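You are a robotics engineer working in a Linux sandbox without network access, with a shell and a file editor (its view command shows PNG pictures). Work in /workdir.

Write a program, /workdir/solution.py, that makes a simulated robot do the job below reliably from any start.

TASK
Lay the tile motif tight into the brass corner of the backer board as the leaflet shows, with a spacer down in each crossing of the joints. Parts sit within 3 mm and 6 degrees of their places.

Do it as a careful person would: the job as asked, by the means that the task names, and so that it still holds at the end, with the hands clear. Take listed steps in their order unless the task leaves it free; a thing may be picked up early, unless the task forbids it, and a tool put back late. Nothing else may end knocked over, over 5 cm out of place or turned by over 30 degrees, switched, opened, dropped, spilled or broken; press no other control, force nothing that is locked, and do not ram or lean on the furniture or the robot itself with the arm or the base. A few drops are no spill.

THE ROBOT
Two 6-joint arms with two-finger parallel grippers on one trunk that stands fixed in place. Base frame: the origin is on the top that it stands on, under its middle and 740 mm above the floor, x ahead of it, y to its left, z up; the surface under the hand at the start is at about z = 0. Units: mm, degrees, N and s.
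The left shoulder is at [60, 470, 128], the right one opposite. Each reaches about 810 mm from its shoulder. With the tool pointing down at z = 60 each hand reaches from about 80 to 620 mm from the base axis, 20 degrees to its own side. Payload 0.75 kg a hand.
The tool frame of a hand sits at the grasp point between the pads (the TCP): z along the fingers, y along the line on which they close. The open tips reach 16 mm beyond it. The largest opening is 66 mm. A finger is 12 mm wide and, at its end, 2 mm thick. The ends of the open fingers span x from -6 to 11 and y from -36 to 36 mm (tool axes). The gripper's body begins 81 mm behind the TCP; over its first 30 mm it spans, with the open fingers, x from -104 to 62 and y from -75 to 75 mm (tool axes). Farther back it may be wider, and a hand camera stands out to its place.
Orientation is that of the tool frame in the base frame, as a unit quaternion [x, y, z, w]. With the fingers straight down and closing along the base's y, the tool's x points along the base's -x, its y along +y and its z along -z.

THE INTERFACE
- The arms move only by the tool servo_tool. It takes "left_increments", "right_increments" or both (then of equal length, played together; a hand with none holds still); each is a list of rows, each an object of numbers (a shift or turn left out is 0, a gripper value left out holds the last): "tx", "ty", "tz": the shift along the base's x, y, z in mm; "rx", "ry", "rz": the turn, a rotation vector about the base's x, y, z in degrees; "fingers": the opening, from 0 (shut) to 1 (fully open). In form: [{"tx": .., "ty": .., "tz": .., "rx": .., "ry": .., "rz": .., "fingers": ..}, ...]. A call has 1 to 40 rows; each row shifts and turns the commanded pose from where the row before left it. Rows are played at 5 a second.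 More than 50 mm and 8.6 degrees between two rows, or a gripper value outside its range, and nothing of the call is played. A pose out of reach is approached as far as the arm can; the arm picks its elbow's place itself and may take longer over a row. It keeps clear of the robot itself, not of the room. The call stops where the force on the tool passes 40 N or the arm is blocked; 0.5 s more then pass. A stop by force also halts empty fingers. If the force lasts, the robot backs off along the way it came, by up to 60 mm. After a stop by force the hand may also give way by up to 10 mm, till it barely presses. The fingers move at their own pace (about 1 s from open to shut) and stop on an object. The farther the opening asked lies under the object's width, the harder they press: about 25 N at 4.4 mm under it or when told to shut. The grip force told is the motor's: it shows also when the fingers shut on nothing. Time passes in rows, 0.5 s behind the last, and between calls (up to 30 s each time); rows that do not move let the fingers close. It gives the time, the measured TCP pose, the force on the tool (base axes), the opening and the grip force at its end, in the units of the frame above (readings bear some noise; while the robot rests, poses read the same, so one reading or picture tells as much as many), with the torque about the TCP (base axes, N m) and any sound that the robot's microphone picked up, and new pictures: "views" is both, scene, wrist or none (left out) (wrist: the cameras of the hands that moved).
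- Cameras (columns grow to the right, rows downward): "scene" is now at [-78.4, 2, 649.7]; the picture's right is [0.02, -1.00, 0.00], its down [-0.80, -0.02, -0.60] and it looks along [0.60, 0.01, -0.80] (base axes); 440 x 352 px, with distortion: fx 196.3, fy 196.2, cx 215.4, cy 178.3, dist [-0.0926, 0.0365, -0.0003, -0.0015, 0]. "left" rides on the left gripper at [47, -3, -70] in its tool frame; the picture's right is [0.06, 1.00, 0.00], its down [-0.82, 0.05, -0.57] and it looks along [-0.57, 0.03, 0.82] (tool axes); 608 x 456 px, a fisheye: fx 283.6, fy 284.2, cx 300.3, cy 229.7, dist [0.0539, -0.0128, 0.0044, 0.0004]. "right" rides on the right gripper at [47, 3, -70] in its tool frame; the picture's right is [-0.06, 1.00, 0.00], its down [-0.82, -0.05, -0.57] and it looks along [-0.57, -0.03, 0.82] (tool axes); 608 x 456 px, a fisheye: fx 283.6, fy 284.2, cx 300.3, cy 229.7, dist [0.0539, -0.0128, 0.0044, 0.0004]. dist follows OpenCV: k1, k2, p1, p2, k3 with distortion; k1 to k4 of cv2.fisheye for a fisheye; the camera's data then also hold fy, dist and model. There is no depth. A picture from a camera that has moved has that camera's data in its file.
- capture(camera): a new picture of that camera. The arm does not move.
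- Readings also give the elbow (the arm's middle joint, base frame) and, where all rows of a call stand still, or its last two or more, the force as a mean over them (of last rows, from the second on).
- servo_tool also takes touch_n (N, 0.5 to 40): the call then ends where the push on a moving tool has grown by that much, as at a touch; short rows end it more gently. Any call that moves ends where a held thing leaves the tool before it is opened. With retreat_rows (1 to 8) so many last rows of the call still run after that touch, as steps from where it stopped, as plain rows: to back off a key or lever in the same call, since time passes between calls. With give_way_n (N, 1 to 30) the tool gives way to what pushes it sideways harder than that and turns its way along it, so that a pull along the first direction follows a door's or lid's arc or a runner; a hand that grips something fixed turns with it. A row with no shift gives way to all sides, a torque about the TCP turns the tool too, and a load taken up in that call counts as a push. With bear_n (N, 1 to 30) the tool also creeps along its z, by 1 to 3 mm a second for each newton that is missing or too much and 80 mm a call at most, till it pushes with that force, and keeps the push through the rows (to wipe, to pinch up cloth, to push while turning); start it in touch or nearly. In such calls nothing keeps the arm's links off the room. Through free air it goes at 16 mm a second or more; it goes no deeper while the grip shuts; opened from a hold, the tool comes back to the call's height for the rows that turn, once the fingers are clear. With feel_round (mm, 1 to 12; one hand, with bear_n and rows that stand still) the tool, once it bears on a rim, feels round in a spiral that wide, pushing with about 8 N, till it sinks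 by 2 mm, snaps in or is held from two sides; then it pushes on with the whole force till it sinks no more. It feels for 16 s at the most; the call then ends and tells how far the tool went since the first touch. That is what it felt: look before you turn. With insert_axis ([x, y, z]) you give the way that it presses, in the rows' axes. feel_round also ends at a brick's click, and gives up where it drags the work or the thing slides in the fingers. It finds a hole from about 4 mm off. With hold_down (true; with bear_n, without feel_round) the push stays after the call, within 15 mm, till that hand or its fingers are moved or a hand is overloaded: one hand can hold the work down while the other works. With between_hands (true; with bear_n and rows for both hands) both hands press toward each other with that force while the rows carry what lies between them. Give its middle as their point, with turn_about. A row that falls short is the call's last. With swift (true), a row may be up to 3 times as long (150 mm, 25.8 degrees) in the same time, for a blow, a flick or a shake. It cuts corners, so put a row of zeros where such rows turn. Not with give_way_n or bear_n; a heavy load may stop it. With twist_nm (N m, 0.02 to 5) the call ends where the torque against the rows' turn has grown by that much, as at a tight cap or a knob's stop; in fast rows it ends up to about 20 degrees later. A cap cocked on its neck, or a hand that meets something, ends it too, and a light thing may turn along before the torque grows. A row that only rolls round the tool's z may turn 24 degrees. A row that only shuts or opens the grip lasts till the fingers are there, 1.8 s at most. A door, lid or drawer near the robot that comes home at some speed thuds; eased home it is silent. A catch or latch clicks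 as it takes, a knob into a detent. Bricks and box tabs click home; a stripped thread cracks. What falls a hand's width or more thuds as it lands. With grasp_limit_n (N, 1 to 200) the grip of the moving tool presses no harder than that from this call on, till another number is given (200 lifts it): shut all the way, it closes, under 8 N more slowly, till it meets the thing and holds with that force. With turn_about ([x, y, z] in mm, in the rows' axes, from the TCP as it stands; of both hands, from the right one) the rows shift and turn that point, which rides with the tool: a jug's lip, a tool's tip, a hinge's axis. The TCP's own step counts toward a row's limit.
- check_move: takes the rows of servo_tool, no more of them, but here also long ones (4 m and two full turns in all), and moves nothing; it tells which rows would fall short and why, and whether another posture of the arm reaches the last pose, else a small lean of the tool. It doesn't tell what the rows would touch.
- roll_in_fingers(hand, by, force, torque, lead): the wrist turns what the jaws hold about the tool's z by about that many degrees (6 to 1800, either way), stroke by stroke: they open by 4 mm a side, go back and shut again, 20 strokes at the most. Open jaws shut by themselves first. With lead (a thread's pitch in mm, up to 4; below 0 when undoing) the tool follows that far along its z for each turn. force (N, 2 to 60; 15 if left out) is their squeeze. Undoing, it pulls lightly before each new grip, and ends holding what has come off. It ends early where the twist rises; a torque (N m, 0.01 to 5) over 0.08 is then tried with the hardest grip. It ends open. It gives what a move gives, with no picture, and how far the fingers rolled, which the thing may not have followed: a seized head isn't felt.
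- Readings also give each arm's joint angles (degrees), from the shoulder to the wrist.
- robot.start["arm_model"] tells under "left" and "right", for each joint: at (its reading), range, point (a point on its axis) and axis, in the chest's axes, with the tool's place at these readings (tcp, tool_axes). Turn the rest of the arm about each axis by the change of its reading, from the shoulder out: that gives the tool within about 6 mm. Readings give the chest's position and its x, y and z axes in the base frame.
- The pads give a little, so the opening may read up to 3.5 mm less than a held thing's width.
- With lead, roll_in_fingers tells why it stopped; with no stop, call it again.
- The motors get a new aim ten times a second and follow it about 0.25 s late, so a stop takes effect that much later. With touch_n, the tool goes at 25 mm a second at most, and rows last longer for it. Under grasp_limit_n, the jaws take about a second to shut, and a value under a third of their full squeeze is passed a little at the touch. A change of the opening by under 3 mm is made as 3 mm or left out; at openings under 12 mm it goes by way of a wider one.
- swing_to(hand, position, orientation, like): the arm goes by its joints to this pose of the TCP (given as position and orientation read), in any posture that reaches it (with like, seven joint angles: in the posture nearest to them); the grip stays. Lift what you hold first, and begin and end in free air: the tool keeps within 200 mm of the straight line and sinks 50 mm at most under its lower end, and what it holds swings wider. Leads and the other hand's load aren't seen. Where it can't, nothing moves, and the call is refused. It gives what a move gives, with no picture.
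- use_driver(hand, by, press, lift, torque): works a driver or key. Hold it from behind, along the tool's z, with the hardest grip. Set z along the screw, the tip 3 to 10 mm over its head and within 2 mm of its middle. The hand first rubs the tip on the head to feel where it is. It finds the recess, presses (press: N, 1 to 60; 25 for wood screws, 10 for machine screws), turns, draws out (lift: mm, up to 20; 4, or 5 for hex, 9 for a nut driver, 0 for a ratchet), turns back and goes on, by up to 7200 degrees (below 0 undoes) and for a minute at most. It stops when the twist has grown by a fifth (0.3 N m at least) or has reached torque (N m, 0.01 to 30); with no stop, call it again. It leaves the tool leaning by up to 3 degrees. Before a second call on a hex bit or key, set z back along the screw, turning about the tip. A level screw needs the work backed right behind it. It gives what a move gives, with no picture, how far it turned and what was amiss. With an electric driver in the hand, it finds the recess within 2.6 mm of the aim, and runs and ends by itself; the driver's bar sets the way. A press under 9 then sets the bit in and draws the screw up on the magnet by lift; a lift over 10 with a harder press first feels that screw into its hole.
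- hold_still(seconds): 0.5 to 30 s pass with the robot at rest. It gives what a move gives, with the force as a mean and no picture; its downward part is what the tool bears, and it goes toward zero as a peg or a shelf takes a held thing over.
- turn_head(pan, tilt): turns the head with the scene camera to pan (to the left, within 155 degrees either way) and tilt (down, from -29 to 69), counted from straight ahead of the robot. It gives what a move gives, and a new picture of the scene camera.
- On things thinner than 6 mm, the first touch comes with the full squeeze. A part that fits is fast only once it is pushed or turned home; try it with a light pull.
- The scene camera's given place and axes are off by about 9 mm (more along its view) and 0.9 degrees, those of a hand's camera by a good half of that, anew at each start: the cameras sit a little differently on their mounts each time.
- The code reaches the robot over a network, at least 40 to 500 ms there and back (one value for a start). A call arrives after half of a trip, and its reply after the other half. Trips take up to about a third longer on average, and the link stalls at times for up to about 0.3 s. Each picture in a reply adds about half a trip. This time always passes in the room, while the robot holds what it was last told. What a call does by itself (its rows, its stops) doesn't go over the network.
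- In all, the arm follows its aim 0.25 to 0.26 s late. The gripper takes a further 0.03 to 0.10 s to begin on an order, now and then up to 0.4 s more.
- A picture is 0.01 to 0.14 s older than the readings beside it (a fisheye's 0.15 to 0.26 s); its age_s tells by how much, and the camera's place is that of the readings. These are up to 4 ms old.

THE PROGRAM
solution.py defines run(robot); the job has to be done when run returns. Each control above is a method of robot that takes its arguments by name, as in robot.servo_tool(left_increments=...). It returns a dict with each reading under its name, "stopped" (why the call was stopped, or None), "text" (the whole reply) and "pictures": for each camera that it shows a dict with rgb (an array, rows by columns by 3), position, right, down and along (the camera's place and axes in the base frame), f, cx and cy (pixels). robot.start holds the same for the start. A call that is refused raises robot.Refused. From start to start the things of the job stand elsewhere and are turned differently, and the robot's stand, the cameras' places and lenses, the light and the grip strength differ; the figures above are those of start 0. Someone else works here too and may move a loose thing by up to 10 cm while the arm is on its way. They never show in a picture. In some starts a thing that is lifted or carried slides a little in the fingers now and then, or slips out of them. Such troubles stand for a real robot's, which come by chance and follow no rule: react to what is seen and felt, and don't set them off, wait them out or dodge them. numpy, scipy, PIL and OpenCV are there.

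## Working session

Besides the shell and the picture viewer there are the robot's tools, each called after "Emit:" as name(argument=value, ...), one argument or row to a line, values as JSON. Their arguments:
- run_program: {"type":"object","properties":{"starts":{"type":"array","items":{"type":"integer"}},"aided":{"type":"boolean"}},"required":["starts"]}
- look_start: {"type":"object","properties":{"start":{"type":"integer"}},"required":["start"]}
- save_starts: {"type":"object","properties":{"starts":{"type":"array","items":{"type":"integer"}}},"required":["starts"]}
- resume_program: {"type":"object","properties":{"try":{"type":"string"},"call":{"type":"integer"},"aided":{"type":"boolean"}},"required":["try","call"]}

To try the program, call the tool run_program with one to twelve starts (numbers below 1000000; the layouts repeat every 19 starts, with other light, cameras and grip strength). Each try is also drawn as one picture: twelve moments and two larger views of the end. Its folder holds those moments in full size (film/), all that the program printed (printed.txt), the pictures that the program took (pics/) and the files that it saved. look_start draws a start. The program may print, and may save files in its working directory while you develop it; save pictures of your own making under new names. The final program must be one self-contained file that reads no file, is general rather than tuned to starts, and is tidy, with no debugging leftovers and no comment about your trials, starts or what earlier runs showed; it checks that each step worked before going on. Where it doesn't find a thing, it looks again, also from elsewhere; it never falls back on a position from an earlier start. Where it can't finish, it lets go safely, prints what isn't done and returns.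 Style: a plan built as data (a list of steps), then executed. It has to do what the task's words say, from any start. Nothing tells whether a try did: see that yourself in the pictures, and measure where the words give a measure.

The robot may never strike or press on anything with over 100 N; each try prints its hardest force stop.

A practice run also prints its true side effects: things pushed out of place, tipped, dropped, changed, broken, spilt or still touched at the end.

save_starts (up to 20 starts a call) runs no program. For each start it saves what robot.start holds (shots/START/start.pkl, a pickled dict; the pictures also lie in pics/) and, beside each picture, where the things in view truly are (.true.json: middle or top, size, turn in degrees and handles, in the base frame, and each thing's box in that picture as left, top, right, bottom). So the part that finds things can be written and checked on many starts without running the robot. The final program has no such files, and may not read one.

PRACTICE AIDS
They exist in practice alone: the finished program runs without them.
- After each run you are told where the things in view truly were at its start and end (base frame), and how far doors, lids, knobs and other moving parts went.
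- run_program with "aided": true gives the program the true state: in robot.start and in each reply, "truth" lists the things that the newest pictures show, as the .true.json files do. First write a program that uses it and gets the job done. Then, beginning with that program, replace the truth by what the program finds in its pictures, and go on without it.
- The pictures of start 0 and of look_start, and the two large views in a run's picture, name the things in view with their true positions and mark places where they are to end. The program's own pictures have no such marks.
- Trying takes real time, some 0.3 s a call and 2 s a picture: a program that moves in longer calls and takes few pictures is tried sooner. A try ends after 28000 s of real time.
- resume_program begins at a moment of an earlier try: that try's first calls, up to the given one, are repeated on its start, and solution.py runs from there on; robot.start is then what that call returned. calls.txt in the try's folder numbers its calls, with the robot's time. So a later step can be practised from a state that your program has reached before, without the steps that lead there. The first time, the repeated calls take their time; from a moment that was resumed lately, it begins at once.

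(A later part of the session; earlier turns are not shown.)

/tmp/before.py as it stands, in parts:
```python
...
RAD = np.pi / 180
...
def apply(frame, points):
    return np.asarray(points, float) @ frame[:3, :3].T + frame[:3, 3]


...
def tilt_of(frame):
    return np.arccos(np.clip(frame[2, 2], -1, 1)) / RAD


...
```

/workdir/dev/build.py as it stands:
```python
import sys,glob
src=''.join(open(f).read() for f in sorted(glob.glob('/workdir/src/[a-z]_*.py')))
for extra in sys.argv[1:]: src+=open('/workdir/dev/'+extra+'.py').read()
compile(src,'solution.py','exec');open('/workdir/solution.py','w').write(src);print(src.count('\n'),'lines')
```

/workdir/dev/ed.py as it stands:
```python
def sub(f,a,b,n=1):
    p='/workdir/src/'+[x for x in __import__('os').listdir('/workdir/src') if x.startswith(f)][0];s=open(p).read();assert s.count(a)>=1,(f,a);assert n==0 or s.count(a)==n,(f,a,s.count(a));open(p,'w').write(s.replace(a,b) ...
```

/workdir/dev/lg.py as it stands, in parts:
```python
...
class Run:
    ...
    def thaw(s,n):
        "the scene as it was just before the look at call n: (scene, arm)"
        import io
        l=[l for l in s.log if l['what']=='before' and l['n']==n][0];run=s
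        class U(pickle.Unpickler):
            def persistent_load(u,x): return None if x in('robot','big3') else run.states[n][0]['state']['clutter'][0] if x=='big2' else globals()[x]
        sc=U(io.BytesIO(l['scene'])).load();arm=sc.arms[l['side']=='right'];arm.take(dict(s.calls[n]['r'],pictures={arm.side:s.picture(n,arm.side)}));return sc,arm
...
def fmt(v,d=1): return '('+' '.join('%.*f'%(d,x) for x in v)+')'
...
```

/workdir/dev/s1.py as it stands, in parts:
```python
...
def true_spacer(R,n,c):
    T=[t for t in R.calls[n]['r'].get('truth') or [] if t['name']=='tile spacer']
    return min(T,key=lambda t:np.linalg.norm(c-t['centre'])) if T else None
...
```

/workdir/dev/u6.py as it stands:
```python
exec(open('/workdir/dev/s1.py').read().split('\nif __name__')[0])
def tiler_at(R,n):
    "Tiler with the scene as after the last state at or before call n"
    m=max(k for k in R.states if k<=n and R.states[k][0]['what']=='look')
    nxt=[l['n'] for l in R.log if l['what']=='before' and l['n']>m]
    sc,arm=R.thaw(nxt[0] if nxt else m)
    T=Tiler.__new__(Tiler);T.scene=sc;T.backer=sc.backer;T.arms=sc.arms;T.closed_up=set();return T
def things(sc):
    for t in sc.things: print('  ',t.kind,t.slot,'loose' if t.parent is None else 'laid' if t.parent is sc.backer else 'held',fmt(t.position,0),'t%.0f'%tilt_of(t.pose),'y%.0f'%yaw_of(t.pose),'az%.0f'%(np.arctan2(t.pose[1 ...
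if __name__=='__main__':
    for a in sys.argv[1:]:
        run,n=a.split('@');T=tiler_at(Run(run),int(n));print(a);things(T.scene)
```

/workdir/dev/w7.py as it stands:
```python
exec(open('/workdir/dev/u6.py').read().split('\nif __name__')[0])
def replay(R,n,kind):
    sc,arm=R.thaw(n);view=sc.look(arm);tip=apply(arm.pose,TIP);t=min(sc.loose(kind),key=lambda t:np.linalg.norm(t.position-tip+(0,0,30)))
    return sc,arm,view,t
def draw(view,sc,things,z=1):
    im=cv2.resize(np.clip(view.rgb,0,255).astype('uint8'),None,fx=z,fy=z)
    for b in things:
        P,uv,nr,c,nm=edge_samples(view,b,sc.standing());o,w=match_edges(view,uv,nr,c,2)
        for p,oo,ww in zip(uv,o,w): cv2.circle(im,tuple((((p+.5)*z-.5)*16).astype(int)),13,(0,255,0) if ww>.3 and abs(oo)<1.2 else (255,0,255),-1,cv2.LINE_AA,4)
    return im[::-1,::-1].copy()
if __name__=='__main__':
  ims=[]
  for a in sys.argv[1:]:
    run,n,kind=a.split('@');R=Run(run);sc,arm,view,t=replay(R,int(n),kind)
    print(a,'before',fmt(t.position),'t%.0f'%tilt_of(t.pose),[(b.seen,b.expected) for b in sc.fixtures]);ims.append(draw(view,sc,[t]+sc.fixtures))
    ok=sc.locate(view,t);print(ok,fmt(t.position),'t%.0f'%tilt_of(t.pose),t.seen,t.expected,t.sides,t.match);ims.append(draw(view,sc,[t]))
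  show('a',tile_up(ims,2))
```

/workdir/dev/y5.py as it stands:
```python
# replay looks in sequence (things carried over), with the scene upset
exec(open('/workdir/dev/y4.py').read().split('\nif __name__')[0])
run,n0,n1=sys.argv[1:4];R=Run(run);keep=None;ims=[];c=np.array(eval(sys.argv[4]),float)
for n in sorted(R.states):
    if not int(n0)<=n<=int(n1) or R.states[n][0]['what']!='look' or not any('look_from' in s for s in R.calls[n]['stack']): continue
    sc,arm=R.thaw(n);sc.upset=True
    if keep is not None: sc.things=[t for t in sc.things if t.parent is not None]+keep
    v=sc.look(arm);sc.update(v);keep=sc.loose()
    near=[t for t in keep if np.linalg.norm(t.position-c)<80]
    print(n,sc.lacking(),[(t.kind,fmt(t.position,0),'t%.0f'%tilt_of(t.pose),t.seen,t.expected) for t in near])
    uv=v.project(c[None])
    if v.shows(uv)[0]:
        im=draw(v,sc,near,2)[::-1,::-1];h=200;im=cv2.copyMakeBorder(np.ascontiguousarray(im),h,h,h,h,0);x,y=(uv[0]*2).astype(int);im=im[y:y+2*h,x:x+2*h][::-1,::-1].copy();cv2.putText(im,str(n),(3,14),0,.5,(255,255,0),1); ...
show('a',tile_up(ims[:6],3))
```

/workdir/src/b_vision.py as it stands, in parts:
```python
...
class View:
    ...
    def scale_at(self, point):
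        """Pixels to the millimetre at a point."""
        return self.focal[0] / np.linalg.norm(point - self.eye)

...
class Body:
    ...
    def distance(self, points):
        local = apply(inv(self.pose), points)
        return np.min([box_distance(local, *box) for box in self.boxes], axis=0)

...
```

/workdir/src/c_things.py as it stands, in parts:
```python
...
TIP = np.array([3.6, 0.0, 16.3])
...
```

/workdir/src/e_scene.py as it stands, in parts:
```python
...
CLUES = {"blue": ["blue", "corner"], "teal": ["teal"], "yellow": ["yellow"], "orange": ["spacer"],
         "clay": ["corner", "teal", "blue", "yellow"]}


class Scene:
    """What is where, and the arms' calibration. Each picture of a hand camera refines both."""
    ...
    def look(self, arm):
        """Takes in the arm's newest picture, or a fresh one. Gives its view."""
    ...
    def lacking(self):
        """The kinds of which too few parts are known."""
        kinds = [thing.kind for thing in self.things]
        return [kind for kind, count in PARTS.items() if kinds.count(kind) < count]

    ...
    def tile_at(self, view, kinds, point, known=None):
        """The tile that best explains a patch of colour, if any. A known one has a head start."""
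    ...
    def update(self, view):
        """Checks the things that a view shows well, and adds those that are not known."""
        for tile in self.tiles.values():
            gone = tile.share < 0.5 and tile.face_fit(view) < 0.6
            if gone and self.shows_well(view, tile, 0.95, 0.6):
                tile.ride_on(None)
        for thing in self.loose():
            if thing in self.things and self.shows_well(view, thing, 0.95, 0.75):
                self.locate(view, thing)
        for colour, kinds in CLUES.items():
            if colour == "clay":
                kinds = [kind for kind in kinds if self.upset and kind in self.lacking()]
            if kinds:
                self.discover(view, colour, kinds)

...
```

```bash
cd /workdir && grep -l "BUG\|Traceback" runs/01[2-7]*/printed.txt; python3 dev/build.py harness exp16; cp -r src old/src_018
```

```text
2535 lines
```

Emit:
run_program(
  starts=[84,86,87,89,92,93,94,95],
  aided=true,
)

```text
start 84: the program ran to its end; ended at 1256 s after 487 calls; force stops 0; side effects: none; picture: runs/018_start84/film.png
truly, at the start (base frame, mm): backer board middle [347.0, 47.0, 18.0], turned 91.0 degrees; corner tile middle [449.0, 278.0, 17.0], turned -66.0 degrees; plain tile middle [357.0, 339.0, 17.0], turned -140.0 degrees; corner tile middle [343.0, 419.0, 14.0], turned -4.0 degrees; plain tile middle [458.0, 392.0, 17.0], turned 10.0 degrees; plain tile middle [222.0, 396.0, 17.0], turned -126.0 degrees; plain tile middle [280.0, -145.0, 29.0], turned -90.0 degrees; corner tile middle [272.0, 290.0, 17.0], turned 106.0 degrees; plain tile middle [280.0, -305.0, 29.0], turned -90.0 degrees; corner tile middle [280.0, -225.0, 29.0], turned 0.0 degrees; tile spacer middle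 [382.0, -175.0, 29.0], turned -90.0 degrees; tile spacer middle [428.0, -94.0, 13.0], turned 62.0 degrees; tile spacer middle [503.0, -231.0, 13.0], turned 122.0 degrees; tile spacer middle [153.0, -276.0, 10.0], turned -142.0 degrees; spacer parts board middle [350.0, -225.0, 12.0], turned -90.0 degrees; tile parts board middle [333.0, 294.0, 6.0], turned -88.0 degrees
truly, at the end (base frame, mm): backer board middle [347.0, 47.0, 18.0], turned 91.0 degrees; corner tile middle [399.0, 101.0, 31.0], turned -89.0 degrees; plain tile middle [399.0, 48.0, 31.0], turned 90.0 degrees; corner tile middle [399.0, -5.0, 31.0], turned -180.0 degrees; plain tile middle [346.0, 101.0, 31.0], turned 91.0 degrees; plain tile middle [346.0, 47.0, 31.0], turned 90.0 degrees; plain tile middle [347.0, -6.0, 31.0], turned -89.0 degrees; corner tile middle [293.0, 100.0, 31.0], turned 1.0 degrees; plain tile middle [293.0, 47.0, 31.0], turned -180.0 degrees; corner tile middle [294.0, -7.0, 31.0], turned 91.0 degrees; tile spacer middle [373.0, 74.0, 41.0], turned 1.0 degrees; tile spacer middle [320.0, 20.0, 41.0], turned -89.0 degrees; tile spacer middle [320.0, 73.0, 41.0], turned -179.0 degrees; tile spacer middle [373.0, 21.0, 41.0], turned -90.0 degrees; tile parts board middle [333.0, 294.0, 6.0], turned -88.0 degrees; spacer parts board middle [349.0, -225.0, 12.0], turned -90.0 degrees
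truly, parts that move: cabinet jack release button slides from 0 (shut) to 3 (open) mm: -0 at the start, -0 to -0 on the way, -0 at the end
drop 203 teal motif
lay the teal tile in row 3, column 2: test drop
drop 302 spacer way
set spacer 1: test drop
drop 351 spacer rim
set spacer 3: test drop
drop 414 spacer motif
set spacer 4: test drop
The motif is laid and its spacers are set.

start 86: the program ran to its end; ended at 1332 s after 548 calls; force stops 0; side effects: none; picture: runs/018_start86/film.png
truly, at the start (base frame, mm): backer board middle [302.0, -13.0, 18.0], turned -86.0 degrees; corner tile middle [329.0, 369.0, 15.0], turned 112.0 degrees; plain tile middle [209.0, 209.0, 17.0], turned 82.0 degrees; corner tile middle [406.0, 366.0, 16.0], turned 95.0 degrees; plain tile middle [290.0, 287.0, 17.0], turned -94.0 degrees; plain tile middle [160.0, 313.0, 17.0], turned 29.0 degrees; plain tile middle [230.0, -195.0, 29.0], turned -90.0 degrees; corner tile middle [379.0, 158.0, 17.0], turned 170.0 degrees; plain tile middle [230.0, -355.0, 29.0], turned -90.0 degrees; corner tile middle [230.0, -275.0, 29.0], turned 0.0 degrees; tile spacer middle [476.0, -372.0, 10.0], turned -134.0 degrees; tile spacer middle [398.0, -414.0, 10.0], turned 97.0 degrees; tile spacer middle [412.0, -225.0, 29.0], turned -90.0 degrees; tile spacer middle [356.0, -424.0, 10.0], turned -14.0 degrees; orange t-shirt middle [574.0, -41.0, 50.0], its own corners (two of the hem, then the upper outer ends) [[673.0, -84.0, 6.0], [640.0, -66.0, 5.0], [670.0, -1.0, 35.0], [670.0, -16.0, 8.0]], the middle of its top edge [515.0, -20.0, 82.0], 13% lying open; spacer parts board middle [300.0, -275.0, 12.0], turned -90.0 degrees
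truly, at the end (base frame, mm): backer board middle [302.0, -13.0, 18.0], turned -86.0 degrees; corner tile middle [351.0, 43.0, 31.0], turned -86.0 degrees; plain tile middle [249.0, -17.0, 31.0], turned 94.0 degrees; corner tile middle [246.0, 36.0, 31.0], turned 4.0 degrees; plain tile middle [298.0, 40.0, 31.0], turned -86.0 degrees; plain tile middle [302.0, -14.0, 31.0], turned -86.0 degrees; plain tile middle [305.0, -67.0, 31.0], turned -86.0 degrees; corner tile middle [252.0, -70.0, 31.0], turned 93.0 degrees; plain tile middle [355.0, -10.0, 31.0], turned -86.0 degrees; corner tile middle [358.0, -63.0, 31.0], turned -176.0 degrees; tile spacer middle [330.0, -39.0, 41.0], turned -86.0 degrees; tile spacer middle [277.0, -42.0, 41.0], turned 3.0 degrees; tile spacer middle [327.0, 15.0, 41.0], turned -86.0 degrees; tile spacer middle [274.0, 12.0, 41.0], turned 4.0 degrees; spacer parts board middle [300.0, -275.0, 12.0], turned -90.0 degrees; tile parts board middle [299.0, 249.0, 6.0], turned -89.0 degrees
drop 139 blue motif
lay the blue tile in row 2, column 3: test drop
lay the blue tile in row 2, column 3: a blue part is not where it was
lay the blue tile in row 2, column 3: a blue part is not where it was
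lay the blue tile in row 2, column 3: a blue part is not where it was
lay the corner tile in row 3, column 1: a corner tile does not lie as it did
lay the corner tile in row 3, column 1: a corner tile does not lie as it did
lay the corner tile in row 3, column 1: the fingers do not get down round a corner part
drop 362 spacer motif
set spacer 2: test drop
drop 414 spacer way
set spacer 3: test drop
drop 465 spacer motif
set spacer 4: test drop
The motif is laid and its spacers are set.

start 87: the program ran to its end; ended at 1203 s after 474 calls; force stops 0; side effects: none; picture: runs/018_start87/film.png
truly, at the start (base frame, mm): backer board middle [314.0, 18.0, 18.0], turned -89.0 degrees; corner tile middle [221.0, 352.0, 17.0], turned 83.0 degrees; plain tile middle [386.0, 209.0, 17.0], turned -55.0 degrees; corner tile middle [342.0, 415.0, 16.0], turned 53.0 degrees; plain tile middle [305.0, 250.0, 17.0], turned -90.0 degrees; plain tile middle [150.0, 332.0, 14.0], turned -96.0 degrees; plain tile middle [230.0, -145.0, 29.0], turned -90.0 degrees; corner tile middle [234.0, 203.0, 17.0], turned -115.0 degrees; plain tile middle [230.0, -305.0, 29.0], turned -90.0 degrees; corner tile middle [230.0, -225.0, 29.0], turned 0.0 degrees; tile spacer middle [332.0, -175.0, 29.0], turned -90.0 degrees; tile spacer middle [332.0, -275.0, 29.0], turned -90.0 degrees; tile spacer middle [412.0, -175.0, 29.0], turned -90.0 degrees; tile spacer middle [358.0, -392.0, 10.0], turned -176.0 degrees; spacer parts board middle [300.0, -225.0, 12.0], turned -90.0 degrees; orange t-shirt middle [574.0, 9.0, 50.0], its own corners (two of the hem, then the upper outer ends) [[673.0, -34.0, 6.0], [640.0, -16.0, 5.0], [670.0, 49.0, 35.0], [670.0, 34.0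, 8.0]], the middle of its top edge [515.0, 30.0, 82.0], 13% lying open
truly, at the end (base frame, mm): backer board middle [314.0, 18.0, 18.0], turned -89.0 degrees; corner tile middle [259.0, 71.0, 31.0], turned 1.0 degrees; plain tile middle [367.0, 19.0, 31.0], turned -179.0 degrees; corner tile middle [366.0, 72.0, 31.0], turned -89.0 degrees; plain tile middle [313.0, 71.0, 31.0], turned 91.0 degrees; plain tile middle [313.0, 18.0, 31.0], turned 1.0 degrees; plain tile middle [314.0, -36.0, 31.0], turned -179.0 degrees; corner tile middle [260.0, -37.0, 31.0], turned 91.0 degrees; plain tile middle [259.0, 17.0, 31.0], turned 91.0 degrees; corner tile middle [368.0, -36.0, 31.0], turned -179.0 degrees; tile spacer middle [341.0, -9.0, 41.0], turned -89.0 degrees; tile spacer middle [340.0, 45.0, 41.0], turned -179.0 degrees; tile spacer middle [356.0, -100.0, 22.0], turned -11.0 degrees; tile spacer middle [358.0, -392.0, 10.0], turned -176.0 degrees; tile parts board middle [300.0, 295.0, 6.0], turned -90.0 degrees; spacer parts board middle [300.0, -225.0, 12.0], turned -90.0 degrees
drop 143 blue motif
lay the blue tile in row 2, column 3: test drop
drop 288 spacer way
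set spacer 2: test drop
set spacer 2: a spacer part is not where it was
set spacer 2: the fingers missed a spacer part
set spacer 3: a spacer part is not where it was
set spacer 3: a spacer part is not where it was
set spacer 3: a spacer part is not where it was
set spacer 3: a spacer part is not where it was
set spacer 3: the fingers missed a spacer part
set spacer 3: a spacer part is not where it was
set spacer 3: a spacer part is not where it was
Not done: set spacer 3; set spacer 4; close up the joints; check the motif

start 89: the program ran to its end; ended at 1026 s after 467 calls; force stops 0; side effects: none; picture: runs/018_start89/film.png
truly, at the start (base frame, mm): backer board middle [340.0, 85.0, 18.0], turned -90.0 degrees; corner tile middle [452.0, 270.0, 17.0], turned 43.0 degrees; plain tile middle [467.0, 389.0, 17.0], turned -159.0 degrees; corner tile middle [356.0, 334.0, 17.0], turned -154.0 degrees; plain tile middle [348.0, 250.0, 17.0], turned -113.0 degrees; plain tile middle [295.0, 440.0, 17.0], turned 77.0 degrees; plain tile middle [214.0, -131.0, 29.0], turned -86.0 degrees; corner tile middle [227.0, 307.0, 17.0], turned 72.0 degrees; plain tile middle [225.0, -290.0, 29.0], turned -86.0 degrees; corner tile middle [219.0, -210.0, 29.0], turned 4.0 degrees; tile spacer middle [317.0, -153.0, 29.0], turned -86.0 degrees; tile spacer middle [324.0, -253.0, 29.0], turned -86.0 degrees; tile spacer middle [445.0, -156.0, 13.0], turned -51.0 degrees; tile spacer middle [404.0, -248.0, 29.0], turned -86.0 degrees; spacer parts board middle [289.0, -205.0, 12.0], turned -86.0 degrees; tile parts board middle [354.0, 353.0, 6.0], turned -92.0 degrees
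truly, at the end (base frame, mm): backer board middle [340.0, 85.0, 18.0], turned -90.0 degrees; corner tile middle [393.0, 138.0, 31.0], turned -90.0 degrees; plain tile middle [393.0, 84.0, 31.0], turned 90.0 degrees; corner tile middle [393.0, 32.0, 31.0], turned -179.0 degrees; plain tile middle [340.0, 138.0, 31.0], turned 0.0 degrees; plain tile middle [340.0, 85.0, 31.0], turned 180.0 degrees; plain tile middle [340.0, 32.0, 31.0], turned 180.0 degrees; corner tile middle [288.0, 138.0, 31.0], turned 0.0 degrees; plain tile middle [287.0, 85.0, 31.0], turned 180.0 degrees; corner tile middle [287.0, 32.0, 31.0], turned 90.0 degrees; tile spacer middle [314.0, 112.0, 41.0], turned 180.0 degrees; tile spacer middle [313.0, 58.0, 41.0], turned 180.0 degrees; tile spacer middle [367.0, 111.0, 41.0], turned 0.0 degrees; tile spacer middle [367.0, 58.0, 41.0], turned 91.0 degrees; tile parts board middle [353.0, 353.0, 6.0], turned -92.0 degrees; spacer parts board middle [288.0, -205.0, 12.0], turned -86.0 degrees
drop 160 blue motif
lay the blue tile in row 2, column 3: test drop
lay the teal tile in row 3, column 2: a teal part is not where it was
drop 319 spacer motif
set spacer 2: test drop
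drop 357 spacer motif
set spacer 3: test drop
drop 396 spacer motif
set spacer 4: test drop
The motif is laid and its spacers are set.

start 92: the program ran to its end; ended at 1091 s after 444 calls; force stops 0; side effects: none; picture: runs/018_start92/film.png
truly, at the start (base frame, mm): backer board middle [348.0, -20.0, 18.0], turned -93.0 degrees; corner tile middle [409.0, 157.0, 17.0], turned 67.0 degrees; plain tile middle [375.0, 363.0, 17.0], turned 81.0 degrees; corner tile middle [447.0, 321.0, 17.0], turned -134.0 degrees; plain tile middle [336.0, 207.0, 17.0], turned -94.0 degrees; plain tile middle [249.0, 347.0, 17.0], turned 8.0 degrees; plain tile middle [260.0, -210.0, 29.0], turned -95.0 degrees; corner tile middle [240.0, 191.0, 17.0], turned -138.0 degrees; plain tile middle [246.0, -370.0, 29.0], turned -95.0 degrees; corner tile middle [253.0, -290.0, 29.0], turned -5.0 degrees; tile spacer middle [359.0, -249.0, 29.0], turned -95.0 degrees; tile spacer middle [350.0, -349.0, 29.0], turned -95.0 degrees; tile spacer middle [439.0, -257.0, 29.0], turned -95.0 degrees; tile spacer middle [430.0, -356.0, 29.0], turned -95.0 degrees; tile parts board middle [334.0, 252.0, 6.0], turned -94.0 degrees; spacer parts board middle [323.0, -296.0, 12.0], turned -95.0 degrees
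truly, at the end (base frame, mm): backer board middle [348.0, -20.0, 18.0], turned -93.0 degrees; corner tile middle [404.0, 30.0, 31.0], turned -93.0 degrees; plain tile middle [294.0, -18.0, 31.0], turned 87.0 degrees; corner tile middle [292.0, -72.0, 31.0], turned 87.0 degrees; plain tile middle [350.0, 33.0, 31.0], turned 87.0 degrees; plain tile middle [348.0, -20.0, 31.0], turned 88.0 degrees; plain tile middle [345.0, -75.0, 31.0], turned -3.0 degrees; corner tile middle [296.0, 35.0, 31.0], turned -2.0 degrees; plain tile middle [401.0, -23.0, 31.0], turned -3.0 degrees; corner tile middle [398.0, -77.0, 31.0], turned 177.0 degrees; tile spacer middle [493.0, -165.0, 10.0], turned 115.0 degrees; tile spacer middle [376.0, 5.0, 41.0], turned 178.0 degrees; tile spacer middle [373.0, -48.0, 41.0], turned 86.0 degrees; tile spacer middle [322.0, 7.0, 41.0], turned 177.0 degrees; spacer parts board middle [323.0, -296.0, 12.0], turned -95.0 degrees; tile parts board middle [334.0, 252.0, 6.0], turned -94.0 degrees
truly, parts that move: cabinet jack release button slides from 0 (shut) to 3 (open) mm: -0 at the start, -0 to -0 on the way, -0 at the end
drop 163 blue motif
lay the blue tile in row 2, column 3: test drop
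drop 290 spacer way
set spacer 1: test drop
drop 320 spacer way
set spacer 2: test drop
set spacer 4: no hand can right a spacer
set spacer 4: no hand can right a spacer
set spacer 4: no hand can right a spacer
set spacer 4: the fingers do not get down round a spacer part
set spacer 4: no hand can right a spacer
set spacer 4: no hand can right a spacer
set spacer 4: no hand can right a spacer
Not done: set spacer 4; close up the joints; check the motif

start 93: the program ran to its end; ended at 990 s after 356 calls; force stops 0; side effects: none; picture: runs/018_start93/film.png
truly, at the start (base frame, mm): backer board middle [372.0, -21.0, 18.0], turned -93.0 degrees; corner tile middle [238.0, 207.0, 17.0], turned 79.0 degrees; plain tile middle [369.0, 355.0, 15.0], turned -73.0 degrees; corner tile middle [389.0, 261.0, 17.0], turned 2.0 degrees; plain tile middle [310.0, 201.0, 17.0], turned 153.0 degrees; plain tile middle [412.0, 167.0, 17.0], turned 83.0 degrees; plain tile middle [265.0, -186.0, 29.0], turned -90.0 degrees; corner tile middle [244.0, 365.0, 15.0], turned -136.0 degrees; plain tile middle [265.0, -346.0, 29.0], turned -90.0 degrees; corner tile middle [265.0, -266.0, 29.0], turned 0.0 degrees; tile spacer middle [499.0, -369.0, 10.0], turned -109.0 degrees; tile spacer middle [367.0, -316.0, 29.0], turned -90.0 degrees; tile spacer middle [447.0, -216.0, 29.0], turned -90.0 degrees; tile spacer middle [442.0, -396.0, 13.0], turned -157.0 degrees; tile parts board middle [322.0, 235.0, 6.0], turned -94.0 degrees; spacer parts board middle [335.0, -266.0, 12.0], turned -90.0 degrees
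truly, at the end (base frame, mm): backer board middle [372.0, -21.0, 18.0], turned -93.0 degrees; corner tile middle [321.0, 35.0, 31.0], turned -3.0 degrees; plain tile middle [318.0, -19.0, 31.0], turned 87.0 degrees; corner tile middle [428.0, 30.0, 31.0], turned -93.0 degrees; plain tile middle [374.0, 32.0, 31.0], turned 177.0 degrees; plain tile middle [373.0, -21.0, 31.0], turned -3.0 degrees; plain tile middle [370.0, -75.0, 31.0], turned 178.0 degrees; corner tile middle [438.0, -3.0, 41.0], turned 82.0 degrees; plain tile middle [425.0, -24.0, 31.0], turned 177.0 degrees; corner tile middle [423.0, -78.0, 31.0], turned 177.0 degrees; tile spacer middle [499.0, -369.0, 10.0], turned -109.0 degrees; tile spacer middle [367.0, -316.0, 29.0], turned -90.0 degrees; tile spacer middle [447.0, -216.0, 29.0], turned -90.0 degrees; tile spacer middle [442.0, -396.0, 13.0], turned -157.0 degrees; spacer parts board middle [335.0, -266.0, 12.0], turned -90.0 degrees; tile parts board middle [322.0, 235.0, 6.0], turned -94.0 degrees
lay the corner tile in row 3, column 3: the left arm stopped short: stopped in row 5 (left hand): the held thing left the tool; the commanded pose is now the measured one
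lay the corner tile in row 3, column 3: a corner part is not where it was
drop 258 corner motif
lay the corner tile in row 3, column 3: test drop
lay the corner tile in row 3, column 3: no corner part is to be seen
lay the corner tile in row 3, column 3: a corner part is not where it was
lay the corner tile in row 3, column 3: no corner part is to be seen
lay the corner tile in row 3, column 3: no corner part is to be seen
Not done: lay the corner tile in row 3, column 3; set spacer 1; set spacer 2; set spacer 3; set spacer 4; close up the joints; check the motif

start 94: the program ran to its end; ended at 1122 s after 458 calls; force stops 0; side effects: none; picture: runs/018_start94/film.png
truly, at the start (base frame, mm): backer board middle [303.0, 76.0, 18.0], turned -176.0 degrees; corner tile middle [383.0, 248.0, 17.0], turned -172.0 degrees; plain tile middle [370.0, 443.0, 17.0], turned 170.0 degrees; corner tile middle [262.0, 458.0, 17.0], turned -57.0 degrees; plain tile middle [238.0, 369.0, 17.0], turned 7.0 degrees; plain tile middle [455.0, 471.0, 14.0], turned -65.0 degrees; plain tile middle [192.0, -138.0, 29.0], turned -82.0 degrees; corner tile middle [239.0, 294.0, 17.0], turned 64.0 degrees; plain tile middle [215.0, -296.0, 29.0], turned -82.0 degrees; corner tile middle [204.0, -217.0, 29.0], turned 8.0 degrees; tile spacer middle [297.0, -153.0, 29.0], turned -82.0 degrees; tile spacer middle [312.0, -252.0, 29.0], turned -82.0 degrees; tile spacer middle [377.0, -141.0, 29.0], turned -82.0 degrees; tile spacer middle [504.0, -254.0, 10.0], turned -80.0 degrees; spacer parts board middle [273.0, -207.0, 12.0], turned -82.0 degrees; tile parts board middle [350.0, 345.0, 6.0], turned -90.0 degrees
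truly, at the end (base frame, mm): backer board middle [303.0, 76.0, 18.0], turned -176.0 degrees; corner tile middle [360.0, 27.0, 31.0], turned -176.0 degrees; plain tile middle [300.0, 129.0, 31.0], turned -86.0 degrees; corner tile middle [353.0, 133.0, 31.0], turned -86.0 degrees; plain tile middle [357.0, 80.0, 31.0], turned -86.0 degrees; plain tile middle [304.0, 75.0, 31.0], turned -86.0 degrees; plain tile middle [250.0, 72.0, 31.0], turned -87.0 degrees; corner tile middle [247.0, 125.0, 31.0], turned 4.0 degrees; plain tile middle [307.0, 23.0, 31.0], turned -176.0 degrees; corner tile middle [254.0, 19.0, 31.0], turned 94.0 degrees; tile spacer middle [332.0, 51.0, 41.0], turned -176.0 degrees; tile spacer middle [328.0, 104.0, 41.0], turned -176.0 degrees; tile spacer middle [279.0, 47.0, 41.0], turned -86.0 degrees; tile spacer middle [276.0, 100.0, 41.0], turned 3.0 degrees; tile parts board middle [351.0, 343.0, 6.0], turned -90.0 degrees; spacer parts board middle [273.0, -207.0, 12.0], turned -82.0 degrees
drop 168 corner motif
lay the corner tile in row 3, column 1: test drop
drop 294 spacer motif
set spacer 2: test drop
drop 339 spacer motif
set spacer 3: test drop
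drop 379 spacer way
set spacer 4: test drop
The motif is laid and its spacers are set.

start 95: the program ran to its end; ended at 1577 s after 558 calls; force stops 4, the hardest at 49 N; side effects: none; picture: runs/018_start95/film.png
truly, at the start (base frame, mm): backer board middle [302.0, -24.0, 18.0], turned -179.0 degrees; corner tile middle [386.0, 141.0, 16.0], turned 89.0 degrees; plain tile middle [458.0, 307.0, 17.0], turned -79.0 degrees; corner tile middle [377.0, 323.0, 17.0], turned -71.0 degrees; plain tile middle [463.0, 181.0, 17.0], turned 0.0 degrees; plain tile middle [221.0, 225.0, 17.0], turned 34.0 degrees; plain tile middle [264.0, -191.0, 29.0], turned -89.0 degrees; corner tile middle [224.0, 369.0, 17.0], turned 86.0 degrees; plain tile middle [266.0, -351.0, 29.0], turned -89.0 degrees; corner tile middle [265.0, -271.0, 29.0], turned 1.0 degrees; tile spacer middle [367.0, -219.0, 29.0], turned -89.0 degrees; tile spacer middle [408.0, -398.0, 13.0], turned -128.0 degrees; tile spacer middle [489.0, -240.0, 13.0], turned -134.0 degrees; tile spacer middle [448.0, -318.0, 29.0], turned -89.0 degrees; spacer parts board middle [335.0, -270.0, 12.0], turned -89.0 degrees; tile parts board middle [332.0, 258.0, 6.0], turned -90.0 degrees
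truly, at the end (base frame, mm): backer board middle [308.0, -15.0, 18.0], turned -180.0 degrees; corner tile middle [254.0, -68.0, 31.0], turned 89.0 degrees; plain tile middle [306.0, 38.0, 31.0], turned -180.0 degrees; corner tile middle [360.0, 38.0, 31.0], turned -90.0 degrees; plain tile middle [253.0, -15.0, 31.0], turned -89.0 degrees; plain tile middle [307.0, -15.0, 31.0], turned -89.0 degrees; plain tile middle [360.0, -15.0, 31.0], turned 90.0 degrees; corner tile middle [252.0, 38.0, 31.0], turned 0.0 degrees; plain tile middle [307.0, -68.0, 31.0], turned -180.0 degrees; corner tile middle [360.0, -68.0, 31.0], turned -180.0 degrees; tile spacer middle [281.0, -42.0, 41.0], turned -89.0 degrees; tile spacer middle [333.0, -42.0, 41.0], turned -89.0 degrees; tile spacer middle [333.0, 11.0, 41.0], turned 91.0 degrees; tile spacer middle [266.0, -145.0, 10.0], turned -159.0 degrees; spacer parts board middle [336.0, -276.0, 12.0], turned -89.0 degrees; tile parts board middle [332.0, 259.0, 6.0], turned -90.0 degrees
truly, parts that move: cabinet jack lifting plate slides from 0 (shut) to 200 (open) mm: -0 at the start, -0 to -0 on the way, -0 at the end; cabinet jack release button slides from 0 (shut) to 3 (open) mm: -0 at the start, -0 to -0 on the way, -0 at the end
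drop 216 corner motif
lay the corner tile in row 3, column 3: test drop
drop 251 spacer rim
set spacer 1: test drop
drop 286 spacer way
set spacer 2: test drop
set spacer 2: a spacer part is not where it was
set spacer 3: a spacer part is not where it was
set spacer 3: a spacer part is not where it was
set spacer 3: a spacer part is not where it was
set spacer 3: the fingers missed a spacer part
drop 396 spacer motif
set spacer 3: test drop
set spacer 4: the fingers do not get down round a spacer part
set spacer 4: the right arm stopped short: stopped in row 5 (right hand): the force on the tool passed its limit at 40 N (the readings are from after the stop); the commanded pose is now the measured one
set spacer 4: the fingers do not get down round a spacer part
set spacer 4: the right arm stopped short: stopped in row 6 (right hand): the force on the tool passed its limit at 43 N (the readings are from after the stop); the commanded pose is now the measured one
set spacer 4: the right arm stopped short: stopped in row 6 (right hand): the force on the tool passed its limit at 40 N (the readings are from after the stop); the commanded pose is now the measured one
set spacer 4: the fingers do not get down round a spacer part
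set spacer 4: the right arm stopped short: stopped in row 5 (right hand): the force on the tool passed its limit at 49 N (the readings are from after the stop); the commanded pose is now the measured one
Not done: set spacer 4; close up the joints; check the motif
```

```bash
cd /workdir && python3 dev/lg.py tb 018 | grep '^93' | cut -c1-150; python3 dev/y5.py 018:93 259 300 '(438,-3,46)' 2>&1 | cut -c1-200
```

```text
93 228 lay_tile (2, 2)>place_tile (2, 2)>take_tile>close_on the left arm stopped short: stopped in row 5 (left hand): the held thing left the tool; th
93 240 lay_tile (2, 2)>place_tile (2, 2)>take_tile>find_again a corner part is not where it was
93 258 lay_tile (2, 2)>place_tile (2, 2) test drop
93 284 lay_tile (2, 2)>place_tile (2, 2)>choose_tile (2, 2)>at_hand no corner part is to be seen
93 306 lay_tile (2, 2)>place_tile (2, 2)>study>find_again a corner part is not where it was
93 331 lay_tile (2, 2)>place_tile (2, 2)>choose_tile (2, 2)>at_hand no corner part is to be seen
93 355 lay_tile (2, 2)>place_tile (2, 2)>choose_tile (2, 2)>at_hand no corner part is to be seen
261 ['corner', 'teal'] []
262 ['corner', 'teal'] []
263 ['corner', 'teal'] []
264 ['corner', 'teal'] []
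266 ['corner', 'teal'] []
267 ['corner', 'teal'] []
268 ['corner', 'teal'] []
269 ['corner', 'teal'] []
270 ['corner', 'teal'] []
271 ['corner', 'teal'] []
272 ['corner', 'teal'] []
273 ['corner', 'teal'] []
274 ['corner', 'teal'] []
275 ['corner', 'teal'] []
276 ['corner', 'teal'] []
278 ['corner', 'teal'] []
279 ['corner', 'teal'] []
280 ['corner', 'teal'] []
281 ['corner'] [('teal', '(424 -24 36)', 't0', 23, 35)]
282 ['corner'] [('teal', '(424 -24 36)', 't0', 23, 35)]
283 ['corner'] [('teal', '(424 -24 36)', 't0', 23, 35)]
284 ['corner'] [('teal', '(425 -24 36)', 't0', 28, 42)]
285 ['corner'] []
286 ['corner'] []
287 ['corner'] []
288 ['corner'] []
290 ['corner'] [('teal', '(425 -24 36)', 't0', 10, 36)]
291 ['corner'] [('teal', '(425 -24 36)', 't0', 10, 36)]
292 ['corner'] [('teal', '(425 -24 36)', 't0', 10, 36)]
293 ['corner'] [('teal', '(425 -24 36)', 't0', 10, 36)]
294 ['corner'] [('teal', '(425 -24 36)', 't0', 10, 36)]
295 ['corner'] [('teal', '(425 -24 36)', 't0', 10, 36)]
296 ['corner'] [('teal', '(425 -24 36)', 't0', 10, 36)]
297 ['corner'] [('teal', '(425 -24 36)', 't0', 10, 36)]
298 ['corner'] [('teal', '(425 -24 36)', 't0', 10, 36)]
299 ['corner'] [('teal', '(425 -24 36)', 't0', 10, 36)]
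300 ['corner', 'teal'] []
```

View /workdir/view/a.png

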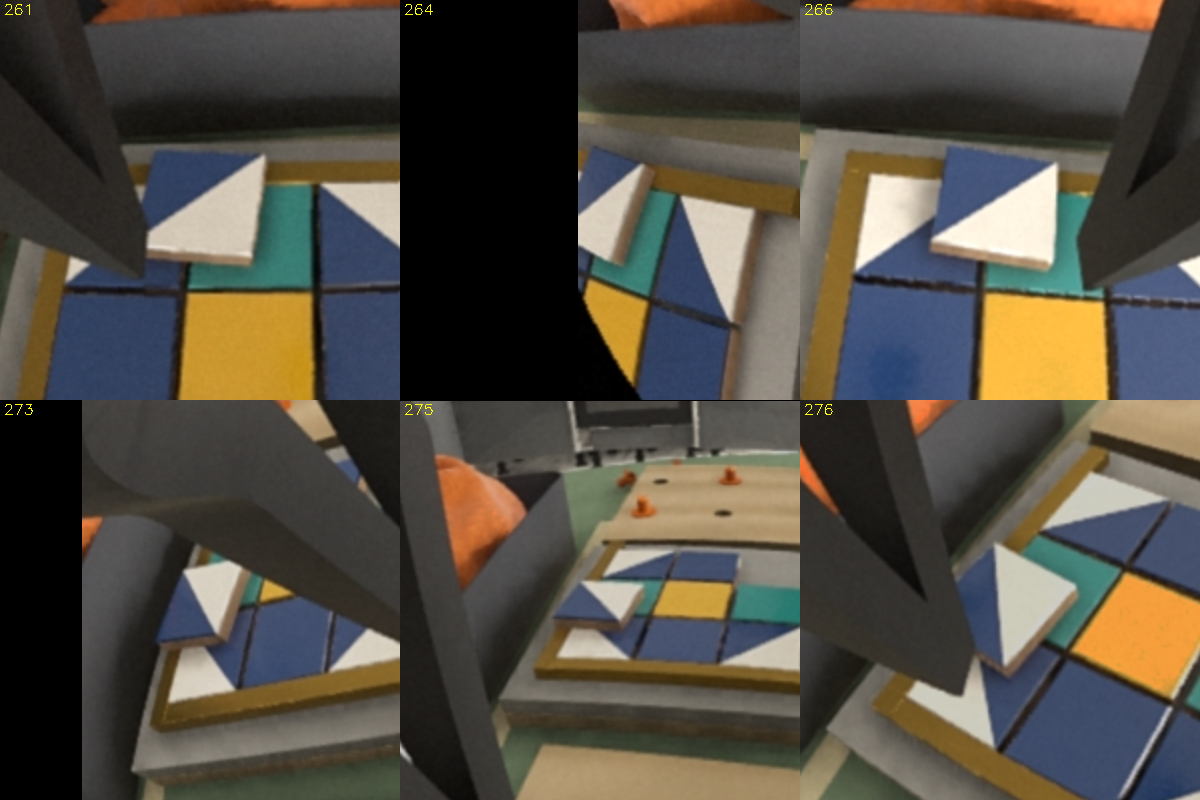

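```bash
cd /workdir && cat > dev/z8.py <<'E'
exec(open('/workdir/dev/y4.py').read().split('\nif __name__')[0])
run,ns,c=sys.argv[1].split('@');R=Run(run);c=np.array(eval(c),float)
_t,_f,_w=Scene.tile_at,Scene.is_free,Scene.shows_well
def t(s,v,k,p,known=None):
    r=_t(s,v,k,p,known)
    if np.linalg.norm(p-c)<60: print('   tile_at',k,fmt(p,0),known is not None,r and (r.kind,fmt(r.position,0),round(tilt_of(r.pose)),r.seen,r.expected))
    return r
def f(s,v,p):
    r=_f(s,v,p)
    if np.linalg.norm(p-c)<60: print('   is_free',fmt(p,0),r,round(s.clutter.distance(np.linspace(p,v.eye,20)).min()),round(min(x.distance(p) for x in s.things),1))
    return r
Scene.tile_at,Scene.is_free=t,f
for n in map(int,ns.split(',')):
    sc,arm=R.thaw(n);sc.upset=True;v=sc.look(arm);print(n,'scale',round(v.scale_at(c),2),sc.lacking());sc.update(v)
    print('  direct',end='');sc.tile_at(v,['corner'],c)
E
python3 dev/z8.py '018:93@261,266,276@438,-3,46'
```

```text
261 scale 1.18 ['corner']
   tile_at ('teal',) (425 -25 36) True None
   is_free (415 -32 36) True 80 17.5
   tile_at ['teal'] (415 -32 36) False None
  direct   tile_at ['corner'] (438 -3 46) False ('corner', '(438 -4 46)', 0, 55, 57)
266 scale 1.17 ['corner', 'teal']
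   is_free (412 -23 36) True 80 14.3
   tile_at ['teal'] (412 -23 36) False None
  direct   tile_at ['corner'] (438 -3 46) False ('corner', '(438 -3 46)', 0, 64, 68)
276 scale 1.1 ['corner', 'teal']
   is_free (413 -30 36) True 80 16.4
   tile_at ['teal'] (413 -30 36) False None
  direct   tile_at ['corner'] (438 -3 46) False ('corner', '(438 -2 46)', 0, 42, 45)
```

```bash
cd /workdir && cat > /tmp/e5.py <<'E'
exec(open('/workdir/dev/ed.py').read())
sub('e','''         "clay": ["corner", "teal", "blue", "yellow"]}
''','''         "white": ["corner"], "clay": ["corner", "teal", "blue", "yellow"]}
# These colours are common, and are only followed up for a part that has got lost.
WEAK_CLUES = ("white", "clay")
''')
sub('e','''            if colour == "clay":
''','''            if colour in WEAK_CLUES:
''')
E
python3 /tmp/e5.py; python3 dev/z8.py '018:93@261,266@438,-3,46' | grep -v is_free; python3 dev/lg.py tb 018 | grep '^87\|^92\|^95' | cut -c1-110; cat > dev/z9.py <<'E'
# believed spacer nearest to the fingertips vs truth, per look
exec(open('/workdir/dev/u6.py').read().split('\nif __name__')[0])
run,a,b=sys.argv[1:4];R=Run(run)
for n in sorted(R.states):
    l=R.calls.get(n)
    if not l or not int(a)<=n<=int(b) or any('survey' in s for s in l['stack']): continue
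    st=R.states[n][-1]['state'];side=R.states[n][0]['side']
    if not side: continue
    A=st['arms'][side];tip=apply(A['pose'],TIP);T=sorted([t for t in st['things'] if t[1]=='spacer' and t[3]!='backer'],key=lambda t:np.linalg.norm(t[2][:3,3]-tip))[:1];tr=true_spacer(R,n,tip)
    print(n,side[0],[s.split()[0][:8] for s in l['stack'][-2:]],'tip',fmt(tip,0),'lean%.0f'%(180-tilt_of(A['pose'])),'o%.0f'%A['opening'],[(fmt(apply(t[2],(0,0,5)),0),'t%.0f'%tilt_of(t[2]),'az%.0f'%(np.arctan2(t[2][1,2],t[2][0,2])/RAD),'m%.2f'%t[6]) for t in T],tr and (fmt(tr['centre'],0),tr['tilt']))
E
python3 dev/z9.py 018:87 288 420
```

```text
261 scale 1.18 ['corner']
   tile_at ('teal',) (425 -25 36) True None
   tile_at ['teal'] (415 -32 36) False None
   tile_at ['corner'] (428 -14 36) False ('corner', '(438 -4 46)', 0, 55, 57)
  direct   tile_at ['corner'] (438 -3 46) False ('corner', '(438 -4 46)', 0, 55, 57)
266 scale 1.17 ['corner', 'teal']
   tile_at ['teal'] (412 -23 36) False None
   tile_at ['corner'] (428 -14 36) False ('corner', '(438 -3 46)', 0, 64, 68)
  direct   tile_at ['corner'] (438 -3 46) False ('corner', '(438 -3 46)', 0, 64, 68)
87 143 lay_tile (1, 2)>place_tile (1, 2) test drop
87 288 set_spacer (0, 1) test drop
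87 305 set_spacer (0, 1)>fetch_spacer (0, 1)>take_spacer>find_again a spacer part is not where it was
87 329 set_spacer (0, 1)>fetch_spacer (0, 1)>take_spacer>close_on the fingers missed a spacer part
87 359 set_spacer (1, 0)>fetch_spacer (1, 0)>take_spacer>find_again a spacer part is not where it was
87 377 set_spacer (1, 0)>fetch_spacer (1, 0)>take_spacer>find_again a spacer part is not where it was
87 396 set_spacer (1, 0)>fetch_spacer (1, 0)>take_spacer>find_again a spacer part is not where it was
87 415 set_spacer (1, 0)>fetch_spacer (1, 0)>take_spacer>find_again a spacer part is not where it was
87 438 set_spacer (1, 0)>fetch_spacer (1, 0)>take_spacer>close_on the fingers missed a spacer part
87 451 set_spacer (1, 0)>fetch_spacer (1, 0)>take_spacer>find_again a spacer part is not where it was
87 472 set_spacer (1, 0)>fetch_spacer (1, 0)>take_spacer>find_again a spacer part is not where it was
92 163 lay_tile (1, 2)>place_tile (1, 2) test drop
92 290 set_spacer (0, 0) test drop
92 320 set_spacer (0, 1) test drop
92 365 set_spacer (1, 1)>fetch_spacer (1, 1) no hand can right a spacer
92 377 set_spacer (1, 1)>fetch_spacer (1, 1) no hand can right a spacer
92 388 set_spacer (1, 1)>fetch_spacer (1, 1) no hand can right a spacer
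92 409 set_spacer (1, 1)>fetch_spacer (1, 1)>take_spacer>close_on the fingers do not get down round a spacer p
92 421 set_spacer (1, 1)>fetch_spacer (1, 1) no hand can right a spacer
92 432 set_spacer (1, 1)>fetch_spacer (1, 1) no hand can right a spacer
92 443 set_spacer (1, 1)>fetch_spacer (1, 1) no hand can right a spacer
95 216 lay_tile (2, 2)>place_tile (2, 2) test drop
95 251 set_spacer (0, 0) test drop
95 286 set_spacer (0, 1) test drop
95 297 set_spacer (0, 1)>fetch_spacer (0, 1)>take_spacer>find_again a spacer part is not where it was
95 322 set_spacer (1, 0)>fetch_spacer (1, 0)>take_spacer>find_again a spacer part is not where it was
95 333 set_spacer (1, 0)>fetch_spacer (1, 0)>take_spacer>find_again a spacer part is not where it was
95 345 set_spacer (1, 0)>fetch_spacer (1, 0)>take_spacer>find_again a spacer part is not where it was
95 361 set_spacer (1, 0)>fetch_spacer (1, 0)>take_spacer>close_on the fingers missed a spacer part
95 396 set_spacer (1, 0) test drop
95 440 set_spacer (1, 1)>fetch_spacer (1, 1)>take_spacer>close_on the fingers do not get down round a spacer p
95 460 set_spacer (1, 1)>fetch_spacer (1, 1)>take_spacer>close_on the right arm stopped short: stopped in row 
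95 482 set_spacer (1, 1)>fetch_spacer (1, 1)>take_spacer>close_on the fingers do not get down round a spacer p
95 497 set_spacer (1, 1)>fetch_spacer (1, 1)>take_spacer>close_on the right arm stopped short: stopped in row 
95 519 set_spacer (1, 1)>fetch_spacer (1, 1)>take_spacer>close_on the right arm stopped short: stopped in row 
95 541 set_spacer (1, 1)>fetch_spacer (1, 1)>take_spacer>close_on the fingers do not get down round a spacer p
95 556 set_spacer (1, 1)>fetch_spacer (1, 1)>take_spacer>close_on the right arm stopped short: stopped in row 
305 l ['travel', 'cruise'] tip (348 -90 58) lean40 o36 [('(332 -179 29)', 't1', 'az-62', 'm0.96')] ('(356 -100 22)', 175)
324 l ['travel', 'cruise'] tip (354 -89 57) lean40 o36 [('(356 -105 31)', 't1', 'az-124', 'm0.74')] ('(356 -100 22)', 175)
325 l ['fetch_sp', 'take_spa'] tip (356 -100 44) lean39 o21 [('(356 -105 31)', 't5', 'az-88', 'm0.74')] ('(356 -100 22)', 175)
341 l ['travel', 'cruise'] tip (341 -96 59) lean37 o36 [('(343 -96 34)', 't118', 'az-151', 'm0.74')] ('(356 -100 22)', 175)
343 r ['travel', 'cruise'] tip (340 -104 84) lean15 o66 [('(356 -105 31)', 't4', 'az-129', 'm0.74')] ('(356 -100 22)', 175)
344 r ['travel', 'cruise'] tip (316 -169 56) lean39 o36 [('(332 -180 29)', 't0', 'az-94', 'm0.96')] ('(332 -175 29)', 0)
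345 r ['fetch_sp', 'take_spa'] tip (327 -176 41) lean40 o21 [('(332 -179 29)', 't0', 'az-134', 'm0.96')] ('(332 -175 29)', 0)
348 r ['take_spa', 'close_on'] tip (335 -181 61) lean40 o11 [('(333 -180 59)', 't1', 'az28', 'm0.97')] ('(333 -175 59)', 0)
349 r ['travel', 'cruise'] tip (343 -15 70) lean41 o11 [('(341 -13 68)', 't0', 'az89', 'm0.95')] ('(339 -9 68)', 1)
350 r ['sink', 'lower'] tip (345 -14 54) lean40 o11 [('(342 -12 52)', 't1', 'az-96', 'm0.87')] ('(341 -9 52)', 1)
351 r ['set_spac', 'sink'] tip (346 -13 49) lean41 o11 [('(343 -11 47)', 't1', 'az-131', 'm0.82')] ('(341 -8 47)', 1)
353 r ['sink', 'lower'] tip (346 -13 53) lean41 o11 [('(343 -12 51)', 't0', 'az144', 'm0.85')] ('(342 -8 51)', 1)
354 r ['set_spac', 'sink'] tip (345 -13 45) lean40 o11 [('(342 -11 44)', 't1', 'az-119', 'm0.84')] ('(341 -8 43)', 1)
355 r ['set_spac', 'sink'] tip (345 -13 43) lean40 o11 [('(342 -12 42)', 't1', 'az-118', 'm0.83')] ('(341 -8 41)', 1)
357 r ['set_spac', 'let_go'] tip (345 -14 63) lean40 o22 [('(356 -105 31)', 't4', 'az-129', 'm0.74')] ('(341 -9 41)', 0)
358 r ['travel', 'cruise'] tip (359 -126 59) lean42 o36 [('(356 -105 30)', 't5', 'az-88', 'm0.74')] ('(356 -100 22)', 175)
359 r ['fetch_sp', 'take_spa'] tip (357 -111 41) lean45 o21 [('(356 -396 10)', 't116', 'az-93', 'm0.91')] ('(356 -100 22)', 175)
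377 l ['travel', 'cruise'] tip (344 -91 56) lean40 o36 [('(356 -396 10)', 't117', 'az-94', 'm0.91')] ('(356 -100 22)', 175)
396 l ['travel', 'cruise'] tip (341 -95 56) lean40 o36 [('(356 -396 10)', 't117', 'az-92', 'm0.91')] ('(356 -100 22)', 175)
415 l ['travel', 'cruise'] tip (338 -101 57) lean40 o36 [('(356 -397 10)', 't116', 'az-94', 'm0.91')] ('(356 -100 22)', 175)
```

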